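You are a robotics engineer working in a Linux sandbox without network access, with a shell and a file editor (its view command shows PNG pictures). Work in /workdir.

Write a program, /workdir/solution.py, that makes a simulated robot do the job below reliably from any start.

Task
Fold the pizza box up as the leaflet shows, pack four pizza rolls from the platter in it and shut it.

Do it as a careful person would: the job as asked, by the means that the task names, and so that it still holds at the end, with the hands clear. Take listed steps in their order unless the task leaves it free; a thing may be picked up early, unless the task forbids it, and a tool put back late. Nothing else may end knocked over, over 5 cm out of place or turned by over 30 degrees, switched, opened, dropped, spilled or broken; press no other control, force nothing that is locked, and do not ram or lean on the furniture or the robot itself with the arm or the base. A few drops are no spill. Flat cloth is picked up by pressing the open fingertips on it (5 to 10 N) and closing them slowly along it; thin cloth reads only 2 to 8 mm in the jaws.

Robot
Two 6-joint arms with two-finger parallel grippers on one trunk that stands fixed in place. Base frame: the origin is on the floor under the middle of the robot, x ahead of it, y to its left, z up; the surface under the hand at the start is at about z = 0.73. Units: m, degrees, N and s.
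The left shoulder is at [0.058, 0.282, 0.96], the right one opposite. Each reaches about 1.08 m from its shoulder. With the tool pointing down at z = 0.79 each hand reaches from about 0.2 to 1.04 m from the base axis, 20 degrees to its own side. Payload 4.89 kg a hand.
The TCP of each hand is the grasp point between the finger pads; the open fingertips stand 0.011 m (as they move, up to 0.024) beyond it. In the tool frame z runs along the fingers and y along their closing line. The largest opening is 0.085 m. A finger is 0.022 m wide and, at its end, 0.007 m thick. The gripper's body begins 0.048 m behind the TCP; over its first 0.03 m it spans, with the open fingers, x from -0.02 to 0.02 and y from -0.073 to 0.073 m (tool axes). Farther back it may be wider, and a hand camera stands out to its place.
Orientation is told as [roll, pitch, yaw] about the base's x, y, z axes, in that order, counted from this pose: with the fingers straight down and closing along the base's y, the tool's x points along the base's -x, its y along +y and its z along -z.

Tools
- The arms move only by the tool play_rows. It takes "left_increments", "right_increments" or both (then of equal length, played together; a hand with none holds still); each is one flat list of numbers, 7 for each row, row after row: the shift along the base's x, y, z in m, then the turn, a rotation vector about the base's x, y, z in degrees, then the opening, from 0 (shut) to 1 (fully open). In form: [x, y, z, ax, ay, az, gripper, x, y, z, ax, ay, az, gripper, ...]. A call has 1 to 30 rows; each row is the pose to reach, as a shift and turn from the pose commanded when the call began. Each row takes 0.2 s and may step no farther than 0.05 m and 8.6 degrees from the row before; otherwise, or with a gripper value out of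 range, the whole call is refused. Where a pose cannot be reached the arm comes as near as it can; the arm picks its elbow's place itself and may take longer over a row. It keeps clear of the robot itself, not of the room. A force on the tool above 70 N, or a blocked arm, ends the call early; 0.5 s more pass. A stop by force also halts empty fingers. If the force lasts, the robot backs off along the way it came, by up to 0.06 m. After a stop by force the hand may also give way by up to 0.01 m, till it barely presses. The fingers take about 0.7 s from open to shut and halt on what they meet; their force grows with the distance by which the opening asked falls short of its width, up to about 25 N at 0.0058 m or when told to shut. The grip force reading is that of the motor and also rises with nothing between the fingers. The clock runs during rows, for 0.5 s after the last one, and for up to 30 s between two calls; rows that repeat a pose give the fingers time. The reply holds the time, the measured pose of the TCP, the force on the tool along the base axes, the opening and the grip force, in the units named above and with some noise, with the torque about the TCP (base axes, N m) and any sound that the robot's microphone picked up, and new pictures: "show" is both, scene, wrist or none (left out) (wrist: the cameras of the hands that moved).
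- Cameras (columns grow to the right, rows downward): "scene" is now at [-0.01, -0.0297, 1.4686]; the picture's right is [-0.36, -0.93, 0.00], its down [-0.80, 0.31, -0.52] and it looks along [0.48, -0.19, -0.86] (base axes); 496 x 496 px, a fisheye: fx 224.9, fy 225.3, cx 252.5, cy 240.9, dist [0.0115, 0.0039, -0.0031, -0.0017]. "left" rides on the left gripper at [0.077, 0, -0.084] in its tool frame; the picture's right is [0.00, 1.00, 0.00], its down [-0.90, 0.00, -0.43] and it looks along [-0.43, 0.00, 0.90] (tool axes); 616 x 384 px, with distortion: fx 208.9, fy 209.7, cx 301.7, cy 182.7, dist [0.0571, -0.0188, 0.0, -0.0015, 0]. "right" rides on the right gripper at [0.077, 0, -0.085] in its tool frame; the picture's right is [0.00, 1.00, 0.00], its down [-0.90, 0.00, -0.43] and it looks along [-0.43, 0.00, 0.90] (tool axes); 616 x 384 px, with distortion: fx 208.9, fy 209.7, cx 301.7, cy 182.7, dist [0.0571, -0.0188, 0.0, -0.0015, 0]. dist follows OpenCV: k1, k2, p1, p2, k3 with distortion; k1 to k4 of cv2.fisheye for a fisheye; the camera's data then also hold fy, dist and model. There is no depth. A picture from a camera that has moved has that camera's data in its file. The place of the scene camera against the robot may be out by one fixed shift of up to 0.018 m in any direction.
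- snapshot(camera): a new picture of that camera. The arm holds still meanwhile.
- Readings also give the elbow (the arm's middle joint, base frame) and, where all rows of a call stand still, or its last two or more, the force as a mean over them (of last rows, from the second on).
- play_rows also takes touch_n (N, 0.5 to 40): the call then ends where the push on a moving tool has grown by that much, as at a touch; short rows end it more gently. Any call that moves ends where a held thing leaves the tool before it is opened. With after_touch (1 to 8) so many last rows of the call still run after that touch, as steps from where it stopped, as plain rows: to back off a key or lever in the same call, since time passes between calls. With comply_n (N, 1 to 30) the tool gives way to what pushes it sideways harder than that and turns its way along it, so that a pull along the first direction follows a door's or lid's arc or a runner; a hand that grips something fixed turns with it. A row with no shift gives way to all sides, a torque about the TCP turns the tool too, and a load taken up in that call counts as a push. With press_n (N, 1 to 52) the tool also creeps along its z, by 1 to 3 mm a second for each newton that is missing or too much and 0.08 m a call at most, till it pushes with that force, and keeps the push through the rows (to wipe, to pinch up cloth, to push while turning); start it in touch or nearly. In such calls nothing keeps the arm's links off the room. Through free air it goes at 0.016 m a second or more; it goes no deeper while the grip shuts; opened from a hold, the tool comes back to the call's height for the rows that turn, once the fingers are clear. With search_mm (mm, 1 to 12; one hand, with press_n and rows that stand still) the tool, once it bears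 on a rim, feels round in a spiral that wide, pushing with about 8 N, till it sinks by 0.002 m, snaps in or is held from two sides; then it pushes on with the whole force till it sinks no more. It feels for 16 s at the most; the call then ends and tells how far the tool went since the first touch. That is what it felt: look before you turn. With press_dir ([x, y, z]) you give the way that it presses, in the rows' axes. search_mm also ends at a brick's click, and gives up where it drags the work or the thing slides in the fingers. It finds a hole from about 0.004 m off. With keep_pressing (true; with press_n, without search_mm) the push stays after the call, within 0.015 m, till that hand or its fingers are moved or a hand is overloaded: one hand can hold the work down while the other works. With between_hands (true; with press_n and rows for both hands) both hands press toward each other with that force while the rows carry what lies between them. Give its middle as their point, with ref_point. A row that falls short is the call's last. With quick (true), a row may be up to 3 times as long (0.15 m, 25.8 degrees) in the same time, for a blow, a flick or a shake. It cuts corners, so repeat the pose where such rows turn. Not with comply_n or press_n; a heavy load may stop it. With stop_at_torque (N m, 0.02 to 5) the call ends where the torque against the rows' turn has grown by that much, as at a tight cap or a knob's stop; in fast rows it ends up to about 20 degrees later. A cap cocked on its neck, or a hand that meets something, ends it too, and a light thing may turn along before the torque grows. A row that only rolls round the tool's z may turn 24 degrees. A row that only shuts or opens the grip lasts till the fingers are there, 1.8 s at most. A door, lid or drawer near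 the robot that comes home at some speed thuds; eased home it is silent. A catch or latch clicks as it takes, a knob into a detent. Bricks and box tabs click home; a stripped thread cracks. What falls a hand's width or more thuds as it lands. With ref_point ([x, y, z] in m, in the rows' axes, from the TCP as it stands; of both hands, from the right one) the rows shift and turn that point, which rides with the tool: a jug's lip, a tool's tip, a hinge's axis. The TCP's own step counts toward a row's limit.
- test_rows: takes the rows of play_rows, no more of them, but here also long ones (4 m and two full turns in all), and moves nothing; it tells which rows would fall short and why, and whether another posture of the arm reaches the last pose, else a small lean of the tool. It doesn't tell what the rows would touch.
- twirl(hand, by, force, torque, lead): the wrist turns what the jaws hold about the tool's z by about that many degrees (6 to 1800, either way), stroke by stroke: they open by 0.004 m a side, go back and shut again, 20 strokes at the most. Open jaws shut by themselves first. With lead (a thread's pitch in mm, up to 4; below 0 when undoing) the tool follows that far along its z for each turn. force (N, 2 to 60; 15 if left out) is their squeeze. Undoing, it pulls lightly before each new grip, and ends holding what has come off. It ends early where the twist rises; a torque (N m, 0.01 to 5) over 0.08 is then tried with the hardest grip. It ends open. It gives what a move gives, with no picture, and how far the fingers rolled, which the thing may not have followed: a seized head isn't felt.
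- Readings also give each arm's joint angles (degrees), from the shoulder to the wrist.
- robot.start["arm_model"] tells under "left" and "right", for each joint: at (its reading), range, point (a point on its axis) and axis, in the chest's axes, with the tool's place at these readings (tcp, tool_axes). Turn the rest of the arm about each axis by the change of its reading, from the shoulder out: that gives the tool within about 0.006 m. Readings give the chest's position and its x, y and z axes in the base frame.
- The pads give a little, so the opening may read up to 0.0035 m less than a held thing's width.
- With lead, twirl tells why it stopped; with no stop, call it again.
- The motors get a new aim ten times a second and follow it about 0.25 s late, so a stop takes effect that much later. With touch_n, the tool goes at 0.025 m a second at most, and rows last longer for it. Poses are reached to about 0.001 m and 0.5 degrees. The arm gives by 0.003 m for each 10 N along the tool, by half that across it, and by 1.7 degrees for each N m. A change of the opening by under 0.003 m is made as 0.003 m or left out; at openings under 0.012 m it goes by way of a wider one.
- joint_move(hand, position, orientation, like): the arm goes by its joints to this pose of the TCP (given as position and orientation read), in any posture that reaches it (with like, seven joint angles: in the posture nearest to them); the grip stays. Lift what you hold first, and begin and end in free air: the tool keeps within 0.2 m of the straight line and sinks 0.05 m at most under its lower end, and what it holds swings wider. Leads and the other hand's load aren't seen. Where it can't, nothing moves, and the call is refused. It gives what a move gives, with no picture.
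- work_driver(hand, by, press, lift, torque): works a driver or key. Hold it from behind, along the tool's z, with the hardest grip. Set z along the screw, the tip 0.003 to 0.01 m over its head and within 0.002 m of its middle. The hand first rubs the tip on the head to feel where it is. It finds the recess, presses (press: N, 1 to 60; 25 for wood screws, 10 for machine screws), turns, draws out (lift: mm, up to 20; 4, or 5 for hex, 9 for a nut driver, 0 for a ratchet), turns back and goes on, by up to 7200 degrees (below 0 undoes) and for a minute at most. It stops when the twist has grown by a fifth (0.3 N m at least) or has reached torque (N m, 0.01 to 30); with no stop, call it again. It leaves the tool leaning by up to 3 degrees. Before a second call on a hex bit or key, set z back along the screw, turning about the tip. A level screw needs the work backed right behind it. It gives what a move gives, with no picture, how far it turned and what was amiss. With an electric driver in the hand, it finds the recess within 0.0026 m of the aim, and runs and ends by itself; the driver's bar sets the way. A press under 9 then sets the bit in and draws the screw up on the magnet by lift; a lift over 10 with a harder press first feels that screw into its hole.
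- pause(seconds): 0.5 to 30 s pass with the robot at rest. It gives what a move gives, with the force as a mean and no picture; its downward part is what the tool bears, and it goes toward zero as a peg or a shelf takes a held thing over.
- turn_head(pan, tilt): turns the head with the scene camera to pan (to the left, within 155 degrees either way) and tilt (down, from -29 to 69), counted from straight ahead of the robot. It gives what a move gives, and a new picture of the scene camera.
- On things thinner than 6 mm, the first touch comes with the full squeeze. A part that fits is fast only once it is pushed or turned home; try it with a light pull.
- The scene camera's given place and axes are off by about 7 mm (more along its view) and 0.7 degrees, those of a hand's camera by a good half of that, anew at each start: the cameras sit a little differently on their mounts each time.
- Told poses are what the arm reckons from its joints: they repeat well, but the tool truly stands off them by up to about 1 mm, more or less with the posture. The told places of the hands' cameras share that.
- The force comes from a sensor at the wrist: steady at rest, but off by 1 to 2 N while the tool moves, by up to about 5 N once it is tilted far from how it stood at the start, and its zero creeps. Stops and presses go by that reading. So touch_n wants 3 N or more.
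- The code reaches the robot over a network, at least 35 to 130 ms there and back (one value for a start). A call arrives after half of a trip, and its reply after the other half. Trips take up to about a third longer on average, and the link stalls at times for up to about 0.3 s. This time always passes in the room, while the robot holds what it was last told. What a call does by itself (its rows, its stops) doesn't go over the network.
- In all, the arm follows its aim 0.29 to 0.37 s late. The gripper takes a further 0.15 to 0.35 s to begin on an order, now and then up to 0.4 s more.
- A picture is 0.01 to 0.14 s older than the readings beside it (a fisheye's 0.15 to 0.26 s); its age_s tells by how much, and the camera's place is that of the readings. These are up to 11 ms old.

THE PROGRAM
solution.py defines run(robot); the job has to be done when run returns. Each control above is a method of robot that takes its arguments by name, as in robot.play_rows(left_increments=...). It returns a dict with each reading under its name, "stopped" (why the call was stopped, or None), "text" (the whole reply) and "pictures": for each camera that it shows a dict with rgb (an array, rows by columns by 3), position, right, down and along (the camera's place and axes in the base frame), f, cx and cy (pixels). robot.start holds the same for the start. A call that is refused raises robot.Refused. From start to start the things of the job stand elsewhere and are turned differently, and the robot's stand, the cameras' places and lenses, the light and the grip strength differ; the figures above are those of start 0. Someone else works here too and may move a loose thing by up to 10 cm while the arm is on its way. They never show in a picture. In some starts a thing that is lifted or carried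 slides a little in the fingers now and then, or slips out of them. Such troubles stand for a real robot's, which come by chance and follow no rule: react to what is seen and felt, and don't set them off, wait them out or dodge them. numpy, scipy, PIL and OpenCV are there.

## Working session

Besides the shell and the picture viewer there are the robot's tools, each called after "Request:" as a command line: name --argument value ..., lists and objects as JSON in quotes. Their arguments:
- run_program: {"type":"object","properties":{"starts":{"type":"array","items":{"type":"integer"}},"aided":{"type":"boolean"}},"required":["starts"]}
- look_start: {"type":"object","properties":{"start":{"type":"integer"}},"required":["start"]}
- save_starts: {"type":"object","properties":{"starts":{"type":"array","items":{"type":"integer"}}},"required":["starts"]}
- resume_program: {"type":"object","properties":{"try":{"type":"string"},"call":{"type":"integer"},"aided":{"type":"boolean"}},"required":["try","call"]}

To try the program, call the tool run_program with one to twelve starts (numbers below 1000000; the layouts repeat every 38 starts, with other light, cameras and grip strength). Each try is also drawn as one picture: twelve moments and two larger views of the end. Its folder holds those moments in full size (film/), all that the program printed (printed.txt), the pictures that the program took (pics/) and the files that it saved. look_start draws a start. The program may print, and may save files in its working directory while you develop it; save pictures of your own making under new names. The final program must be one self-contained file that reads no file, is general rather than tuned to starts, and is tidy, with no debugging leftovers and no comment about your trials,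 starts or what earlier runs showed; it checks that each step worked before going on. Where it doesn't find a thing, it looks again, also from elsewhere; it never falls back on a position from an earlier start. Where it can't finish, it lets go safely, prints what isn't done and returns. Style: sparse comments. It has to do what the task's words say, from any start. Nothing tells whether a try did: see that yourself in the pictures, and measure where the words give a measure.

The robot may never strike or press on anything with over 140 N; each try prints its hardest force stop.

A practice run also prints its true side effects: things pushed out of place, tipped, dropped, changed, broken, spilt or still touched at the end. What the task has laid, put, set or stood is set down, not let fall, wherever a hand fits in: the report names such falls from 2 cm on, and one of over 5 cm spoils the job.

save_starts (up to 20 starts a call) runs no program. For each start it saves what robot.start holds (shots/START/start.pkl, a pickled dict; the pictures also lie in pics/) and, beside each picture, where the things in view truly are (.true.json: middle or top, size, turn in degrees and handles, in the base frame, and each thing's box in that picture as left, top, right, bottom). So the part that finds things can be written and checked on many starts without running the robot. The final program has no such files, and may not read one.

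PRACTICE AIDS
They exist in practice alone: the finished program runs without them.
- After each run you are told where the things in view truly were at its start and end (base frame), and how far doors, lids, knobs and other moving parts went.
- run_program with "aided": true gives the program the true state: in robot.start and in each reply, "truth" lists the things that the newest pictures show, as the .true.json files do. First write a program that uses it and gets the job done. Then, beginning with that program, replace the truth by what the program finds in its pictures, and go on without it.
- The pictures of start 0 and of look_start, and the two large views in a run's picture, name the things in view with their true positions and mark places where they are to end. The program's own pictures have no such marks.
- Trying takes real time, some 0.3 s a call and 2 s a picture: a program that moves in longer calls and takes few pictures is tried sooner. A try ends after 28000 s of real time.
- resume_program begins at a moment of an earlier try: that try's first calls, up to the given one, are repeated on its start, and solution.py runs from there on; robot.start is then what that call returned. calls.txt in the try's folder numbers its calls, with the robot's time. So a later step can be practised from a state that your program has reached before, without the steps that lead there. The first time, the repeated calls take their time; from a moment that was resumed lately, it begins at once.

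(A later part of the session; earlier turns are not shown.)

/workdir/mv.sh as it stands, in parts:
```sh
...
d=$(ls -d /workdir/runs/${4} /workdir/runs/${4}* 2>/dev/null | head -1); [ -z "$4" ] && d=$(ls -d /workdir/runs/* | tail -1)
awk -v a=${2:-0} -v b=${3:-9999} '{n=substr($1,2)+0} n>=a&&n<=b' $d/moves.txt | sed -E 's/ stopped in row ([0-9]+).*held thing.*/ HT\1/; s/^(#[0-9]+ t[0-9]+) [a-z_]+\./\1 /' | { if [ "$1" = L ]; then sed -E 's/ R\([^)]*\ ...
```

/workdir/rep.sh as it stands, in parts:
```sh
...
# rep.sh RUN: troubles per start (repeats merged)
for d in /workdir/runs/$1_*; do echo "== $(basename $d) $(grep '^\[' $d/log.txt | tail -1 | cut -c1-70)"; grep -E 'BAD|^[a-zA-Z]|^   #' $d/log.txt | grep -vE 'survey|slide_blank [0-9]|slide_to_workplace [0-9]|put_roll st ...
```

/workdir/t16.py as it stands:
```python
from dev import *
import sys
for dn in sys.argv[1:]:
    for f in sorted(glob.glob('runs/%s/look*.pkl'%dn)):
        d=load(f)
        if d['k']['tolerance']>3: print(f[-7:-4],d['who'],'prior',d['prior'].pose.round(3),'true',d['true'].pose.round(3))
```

View /workdir/runs/056_start45/film.png

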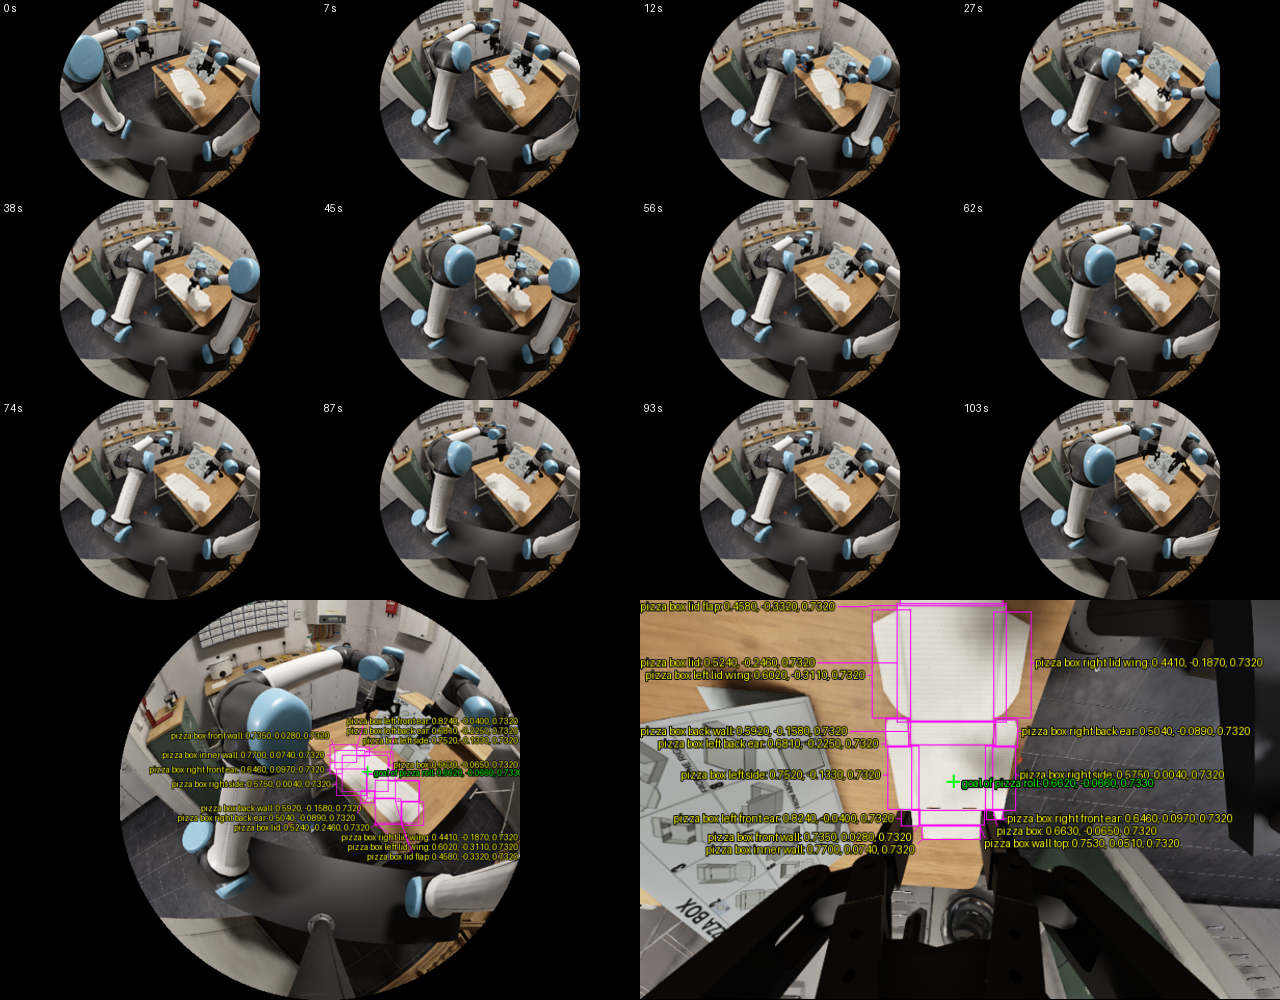

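```bash
cd /workdir && python3 t16.py 056_start69 056_start61 056_start42 056_start18 056_start65 | awk 'NR<14 || NR>36' | grep -v survey | cut -c1-100 | head -40; grep -h "slide_blank" runs/056_start69/moves.txt | sed 's/slide_to_workplace.slide_blank//' | awk 'NR%4==2||NR%4==3' | head -12 | cut -c1-150; for s in 61 42 65; do grep -E "put_roll" runs/056_start$s/moves.txt | sed -E 's/ R\([^)]*\) F\([^)]*\) g[0-9.]+//; s/pack_rolls.put_roll//; s/put_roll.//; s/stopped in row ([0-9]+).*held.*/HT\1/; s/stopped in row ([0-9]+).*/T\1/' | grep -v back_off | cut -c1-100 | awk '{printf "%s\n",$0}' | grep -E "HT|T[0-9]|f0\.[0-4]" | grep -v "grip"; echo; done
```

```text
007 slide_blank prior [ 0.672 -0.238 95.149] true [ 0.675 -0.244 95.5  ]
013 slide_blank prior [  0.59   -0.208 149.161] true [  0.669  -0.239 101.716]
024 slide_blank prior [  0.662  -0.237 101.603] true [  0.669  -0.239 101.721]
030 slide_blank prior [  0.6    -0.207 149.21 ] true [  0.673  -0.236 106.73 ]
033 slide_blank prior [  0.672  -0.232 106.347] true [  0.673  -0.236 106.663]
039 slide_blank prior [  0.61   -0.192 150.834] true [  0.703  -0.202 117.31 ]
042 slide_blank prior [  0.701  -0.199 116.993] true [  0.703  -0.202 117.393]
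048 slide_blank prior [  0.59   -0.209 149.052] true [  0.696  -0.202 119.106]
051 slide_blank prior [  0.694  -0.2   118.778] true [  0.696  -0.202 119.094]
057 slide_blank prior [  0.59   -0.21  148.946] true [  0.681  -0.205 123.124]
031 slide_blank prior [  0.6    -0.201 149.893] true [  0.624  -0.196 144.953]
034 slide_blank prior [  0.624  -0.196 144.72 ] true [  0.624  -0.196 144.953]
040 slide_blank prior [  0.61   -0.196 150.393] true [  0.618  -0.198 146.907]
051 slide_blank prior [  0.616  -0.197 146.625] true [  0.618  -0.198 146.907]
057 slide_blank prior [  0.6    -0.207 149.264] true [  0.615  -0.2   147.068]
060 slide_blank prior [  0.615  -0.2   146.701] true [  0.615  -0.2   147.068]
066 slide_blank prior [  0.61   -0.19  151.069] true [  0.614  -0.193 149.09 ]
069 slide_blank prior [  0.615  -0.193 148.708] true [  0.614  -0.193 149.09 ]
075 slide_blank prior [  0.6    -0.203 149.652] true [  0.612  -0.195 148.056]
078 slide_blank prior [  0.613  -0.195 147.684] true [  0.612  -0.195 148.056]
084 slide_blank prior [  0.62   -0.185 151.599] true [  0.613  -0.186 151.427]
007 slide_blank prior [  0.702  -0.101 123.775] true [  0.703  -0.099 123.974]
013 slide_blank prior [  0.64   -0.091 150.037] true [  0.647  -0.093 146.211]
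007 slide_blank prior [  0.636  -0.167 106.68 ] true [  0.638  -0.167 106.699]
013 slide_blank prior [  0.64   -0.117 150.099] true [  0.687  -0.115 133.124]
016 slide_blank prior [  0.683  -0.116 132.911] true [  0.687  -0.115 133.124]
022 slide_blank prior [  0.65   -0.106 151.317] true [  0.683  -0.105 138.908]
025 slide_blank prior [  0.68   -0.106 138.992] true [  0.683  -0.105 138.908]
031 slide_blank prior [  0.64   -0.116 150.206] true [  0.658  -0.115 146.061]
007 slide_blank prior [  0.724  -0.157 122.226] true [  0.723  -0.153 122.5  ]
013 slide_blank prior [  0.65   -0.107 151.207] true [  0.71   -0.108 130.59 ]
016 slide_blank prior [  0.714  -0.109 130.405] true [  0.71   -0.108 130.59 ]
022 slide_blank prior [  0.65   -0.109 154.051] true [  0.665  -0.109 147.798]
025 slide_blank prior [  0.668  -0.11  147.548] true [  0.665  -0.109 147.798]
031 slide_blank prior [  0.65   -0.11  153.895] true [  0.654  -0.111 151.463]
#8 t13  L(-126.6 -220.3 20.8) F(0.3 -0.2 0.5) g37.6 f0.0 R(-50.2 185.3 20.8) F(0.1 0.3 0.5) g36.8
#9 t14  L(-126.6 -220.0 0.4) F(-0.2 0.3 0.4) g37.6 f0.0 R(-50.6 185.1 0.3) F(-0.1 0.4 1.0) g36.8
#22 t38 slide_blank.travel L(140.3 -152.8 100.5) F(-0.6 0.1 0.6) g36.8 f0.0 R(-138.2 150.3 100.1) F(-0.5 -0.1 0.3) g37.6
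#25 t40  L(-88.9 -218.0 20.0) F(-1.3 0.3 0.4) g36.8 f0.0 R(-57.2 192.3 20.2) F(-0.1 -0.1 0.3) g37.6
#28 t50  L(139.3 -151.7 99.9) F(-0.8 -0.0 -0.5) g36.8 f0.1 R(-139.7 151.0 100.7) F(0.2 0.3 -0.2) g37.6
#31 t53 slide_blank.travel L(138.9 -152.5 99.6) F(-0.2 0.4 0.2) g36.8 f0.0 R(-139.9 150.6 100.2) F(-0.2 0.2 0.5) g37.6
#36 t63  L(134.9 -148.2 0.2) F(-0.4 0.1 0.2) g36.8 f0.1 R(-134.9 146.3 0.3) F(0.1 1.0 0.0) g37.6
#37 t64  L(139.5 -151.8 100.5) F(-0.3 0.3 -0.5) g36.8 f0.0 R(-139.4 151.1 100.3) F(0.1 -0.2 -0.3) g37.6
#44 t71  L(-48.1 -270.6 -0.1) F(-0.4 0.3 0.5) g36.8 f0.1 R(-129.7 133.4 0.6) F(-0.3 0.5 0.6) g37.6
#45 t77  L(135.2 -148.3 -0.2) F(-0.6 0.2 0.2) g36.8 f0.0 R(-134.8 146.5 0.2) F(-0.4 0.2 0.1) g37.6
#52 t84  L(-35.1 -266.0 20.2) F(-0.9 0.3 0.5) g36.8 f0.1 R(-130.3 135.3 20.2) F(-0.0 0.2 0.0) g37.6
#53 t86  L(-35.3 -265.2 -0.4) F(-0.8 -0.0 0.4) g36.8 f0.1 R(-129.9 135.6 0.4) F(0.3 0.3 0.5) g37.6
#138 t177  L(-36.9 32.6 36.2) F(-0.5 0.5 0.1) g48.8 f2.6 T3
#156 t205  L(27.1 39.5 50.0) F(-1.0 2.1 1.6) g48.8 f2.8 T3

#41 t57  L(-34.6 39.5 54.1) F(1.3 -0.8 1.2) g47.9 f2.3 T2
#117 t181  L(-233.9 -392.4 28.4) F(3.0 -0.0 -2.1) g48.5 f1.8 HT1

#59 t79  L(-34.9 33.3 28.7) F(-0.6 -0.2 -0.6) g48.8 f1.9 T4
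#77 t106  L(28.0 38.4 50.6) F(1.0 0.5 1.1) g48.8 f1.9 T3
```

```bash
cd /workdir && ls && wc -l src/*.py
```

```text
__pycache__
build.sh
cam.py
dev.py
dry.py
dryall.sh
ed.py
ev.py
ev2.py
exp1.py
exp2.py
exp3.py
lib0.py
mv.sh
pics
rep.sh
rolltest.py
runs
sheet.py
shots
solution.py
src
src_049
src_053
start0
t1.py
t10.py
t11.py
t12.py
t13.py
t14.py
t15.py
t16.py
t2.py
t3.py
t4.py
t5.py
t6.py
t7.py
t8.py
t9.py
tmp
  206 src/a_model.py
  281 src/b_vision.py
  216 src/c_plan.py
  113 src/d_hands.py
  205 src/e_bench.py
  148 src/f_setup.py
  197 src/g_fold.py
  181 src/h_pack.py
  101 src/i_shut.py
   49 src/y_run.py
  155 src/z_dev.py
 1852 total
```

```bash
cd /workdir && cat src/f_setup.py
```

```text
# ---------------------------------------------------------------- finding and placing the blank

def find_blank(bench):
    """Search the table for the flat blank, with the hands and the head moved if it is not seen at first."""
    hands, pictures = bench.hands, bench.robot.start['pictures']
    for ahead, aside, pan in ((0.5, 0.2, 0), (0.65, 0.15, -25), (0.55, 0.35, 25), (None, None, None)):
        views = {name: View(bench.cameras[name], picture) for name, picture in pictures.items()}
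        close = [views[hand] for hand in HANDS]
        box = fit(close, search(views.values(), Box((0.64, 0.02, 0)), 0.44, 176))
        found, seen = agreement(close, box, tolerance=3)
        if found > max(50, 0.55 * seen):
            bench.box = box
            return
        if ahead:
            goals = {hand: Pose((ahead, -END[hand] * aside, TABLE + 0.36), tool(180), OPEN) for hand in HANDS}
            hands.travel(goals, ABOVE_LEAFLET)
            bench.robot.turn_head(pan=pan, tilt=55)
            pictures = {name: bench.view(name).picture for name in bench.cameras}
    raise Setback('the blank is not found')


def survey(bench):
    """Map the table, the platter and the leaflet from high above the blank."""
    goals = {}
    for hand, y in ((LEFT, -0.2), (RIGHT, 0.2)):
        pose = fingertip(bench.box, (0.03, y, ABOVE_LEAFLET), tool(0), OPEN)
        offset = (pose.position - bench.hands.arms[hand].base) * [1, 1, 0]
        distance = np.linalg.norm(offset)
        goals[hand] = pose.shifted(offset * (np.clip(distance, 0.42, 0.8) / distance - 1))
    bench.hands.travel(goals, ABOVE_LEAFLET)
    views = [bench.view(name) for name in bench.cameras]
    box = track(views[1:], bench.box, (), 4)
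    if box is None:
        find_blank(bench)
        raise Setback('the blank was lost from sight')
    bench.box = box
    bench.ground = Ground(views, box)


def astride(hand, sx, pose, play):
    """The fingertips on the table, one on either side of the outer corner of an ear."""
    sy, gap = END[hand], 0.037
    corner = np.abs(PANELS['ear', sx, sy].corners).max(0)[:2] + play + (FINGER_HALF - gap / 2) / np.sqrt(2)
    return fingertip(Box(pose), (*corner * (sx, sy), 0), tool(45 * sx * sy), gap)


def slide_blank(bench, goal):
    """Slide the flat blank toward a pose, held between two opposite corners."""
    hands, ground = bench.hands, bench.ground

    def cage(sx, way, play, height=0.0):
        return {hand: [astride(hand, -END[hand] * sx, pose, play).shifted(height * Z) for pose in way] for hand in HANDS}

    def feasible(sx, way):
        """How many poses of the way the hands can follow, and the room they have."""
        margins = [[hands.arms[hand].margin(pose.position, pose.axes) for pose in path]
                   for height in (0, 0.1) for hand, path in cage(sx, way, 0.009, height).items()]
        tips = np.array([pose.position for path in cage(sx, way, 0.02).values() for pose in path])
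        room = min(ground.at(ground.leaflet, tips).min() - 0.02, ground.at(ground.platter, tips).min(), np.min(margins))
        return np.cumprod(np.min(margins, 0) > -0.003).sum(), room

    way = np.linspace(bench.box.pose, goal, 16)
    sx = max((1, -1), key=lambda sx: feasible(sx, way))
    way = way[:max(2, feasible(sx, way)[0])]
    hands.travel({hand: path[0] for hand, path in cage(sx, way[:1], 0.009, 0.1).items()}, HOVER)
    if bench.look(leeway=np.inf) > 0.015:
        return
    way, bench.box = np.linspace(bench.box.pose, way[-1], 10), Box(way[-1])
    hands.move(cage(sx, way[:1], 0.009, 0.02), 0.03)
    hands.move(cage(sx, way[:1], 0.009), SLOW, rest=1)
    hands.move(cage(sx, way, 0.0045), STEADY, rest=1)
    hands.move(cage(sx, way[-1:], 0.009, 0.1), 0.03, rest=1)
    bench.look(leeway=np.inf)


def slide_by_side(bench, goal, sides):
    """Slide the box to a pose by one of its standing sides."""
    hands = bench.hands

    def astraddle(hand, sx, pose, gap, height=0.028):
        return fingertip(Box(pose), (sx * HALF_X, END[hand] * 0.01, height), tool(CAMERA_SIDE[hand]), gap)

    def margin(choice):
        poses = [astraddle(*choice, pose, 0, 0.09) for pose in np.linspace(bench.box.pose, goal, 5)]
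        return min(hands.arms[choice[0]].margin(pose.position, pose.axes) for pose in poses)

    def aside(pose):
        above = fingertip(Box(pose), (0, -END[hand] * 0.17, bench.clearance()), tool(-CAMERA_SIDE[hand]), 0.05)
        return hands.within_reach(OTHER[hand], above)

    lid_up = bench.angle('back') > 25
    hand, sx = max(itertools.product([LEFT] if lid_up else HANDS, sides), key=margin)
    bench.travel({hand: astraddle(hand, sx, bench.box.pose, 0.034, 0.09), OTHER[hand]: aside(bench.box.pose)})
    if bench.look(leeway=np.inf) > 0.012:
        return
    way = np.linspace(bench.box.pose, goal, 8)
    hands.move({hand: [astraddle(hand, sx, way[0], 0.034, height) for height in (0.08, 0.028)]}, STEADY)
    hands.move({hand: [astraddle(hand, sx, way[0], 0)]}, rest=5)
    if hands.measured(hand).gap < 0.0015:
        raise Setback('the side is not between the fingers')
    bench.box = Box(goal, bench.box.angles)
    hands.move({hand: [astraddle(hand, sx, pose, 0) for pose in way], OTHER[hand]: [*map(aside, way)]}, STEADY, rest=1)
    hands.move({hand: [astraddle(hand, sx, goal, 0.034)]}, rest=3)
    hands.move({hand: [astraddle(hand, sx, goal, 0.034, HOVER)]}, 0.03, rest=1)
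    bench.look(leeway=np.inf)


def slide_to_workplace(bench, stage):
    """Bring the box to where both hands reach all that the stage needs."""
    for _ in range(4):
        sides = [sx for sx in (-1, 1) if bench.angle(('side', sx)) > 72 and bench.angle('lid') < 50]
        flat = max(bench.box.angles.values()) < 9
        goal = choose_workplace(bench.box, stage, bench.ground, bench.hands.arms) if flat or sides else None
        if goal is None:
            return
        bench.let_go()
        if flat:
            slide_blank(bench, goal)
        else:
            slide_by_side(bench, goal, sides)
    raise Setback('the box does not come to a place within reach')


def calibrate(bench):
    """Learn how the hand cameras sit on their mounts from several views of the flat blank."""
    views, box = [], bench.box
    for camera, height, left_y, right_y in ((0, 0.16, -0.08, 0.2), (0, 0.05, -0.1, 0.25),
                                            (90, 0.13, -0.1, 0.22), (90, 0.05, -0.04, 0.12)):
        bench.hands.travel({hand: fingertip(box, (0, y, height), tool(END[hand] * camera), OPEN)
                            for hand, y in ((LEFT, left_y), (RIGHT, right_y))}, 0.05)
        views += [bench.view(hand) for hand in HANDS]
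    mounts = [bench.cameras[hand].mount for hand in HANDS]
    box = fit(views, box, reaches=(14, 10, 6, 4, 2.5, 2, 2), mounts=mounts)
    if any(found < 0.6 * seen for found, seen in (agreement([view], box) for view in views)):
        for mount in mounts:
            mount[:] = 0
        raise Setback('the views of the blank do not agree')
    bench.box, bench.tolerance = box, 2.0


def set_up(bench):
    if bench.box is None:
        find_blank(bench)
    survey(bench)
    slide_to_workplace(bench, FOLDING)
    calibrate(bench)
```

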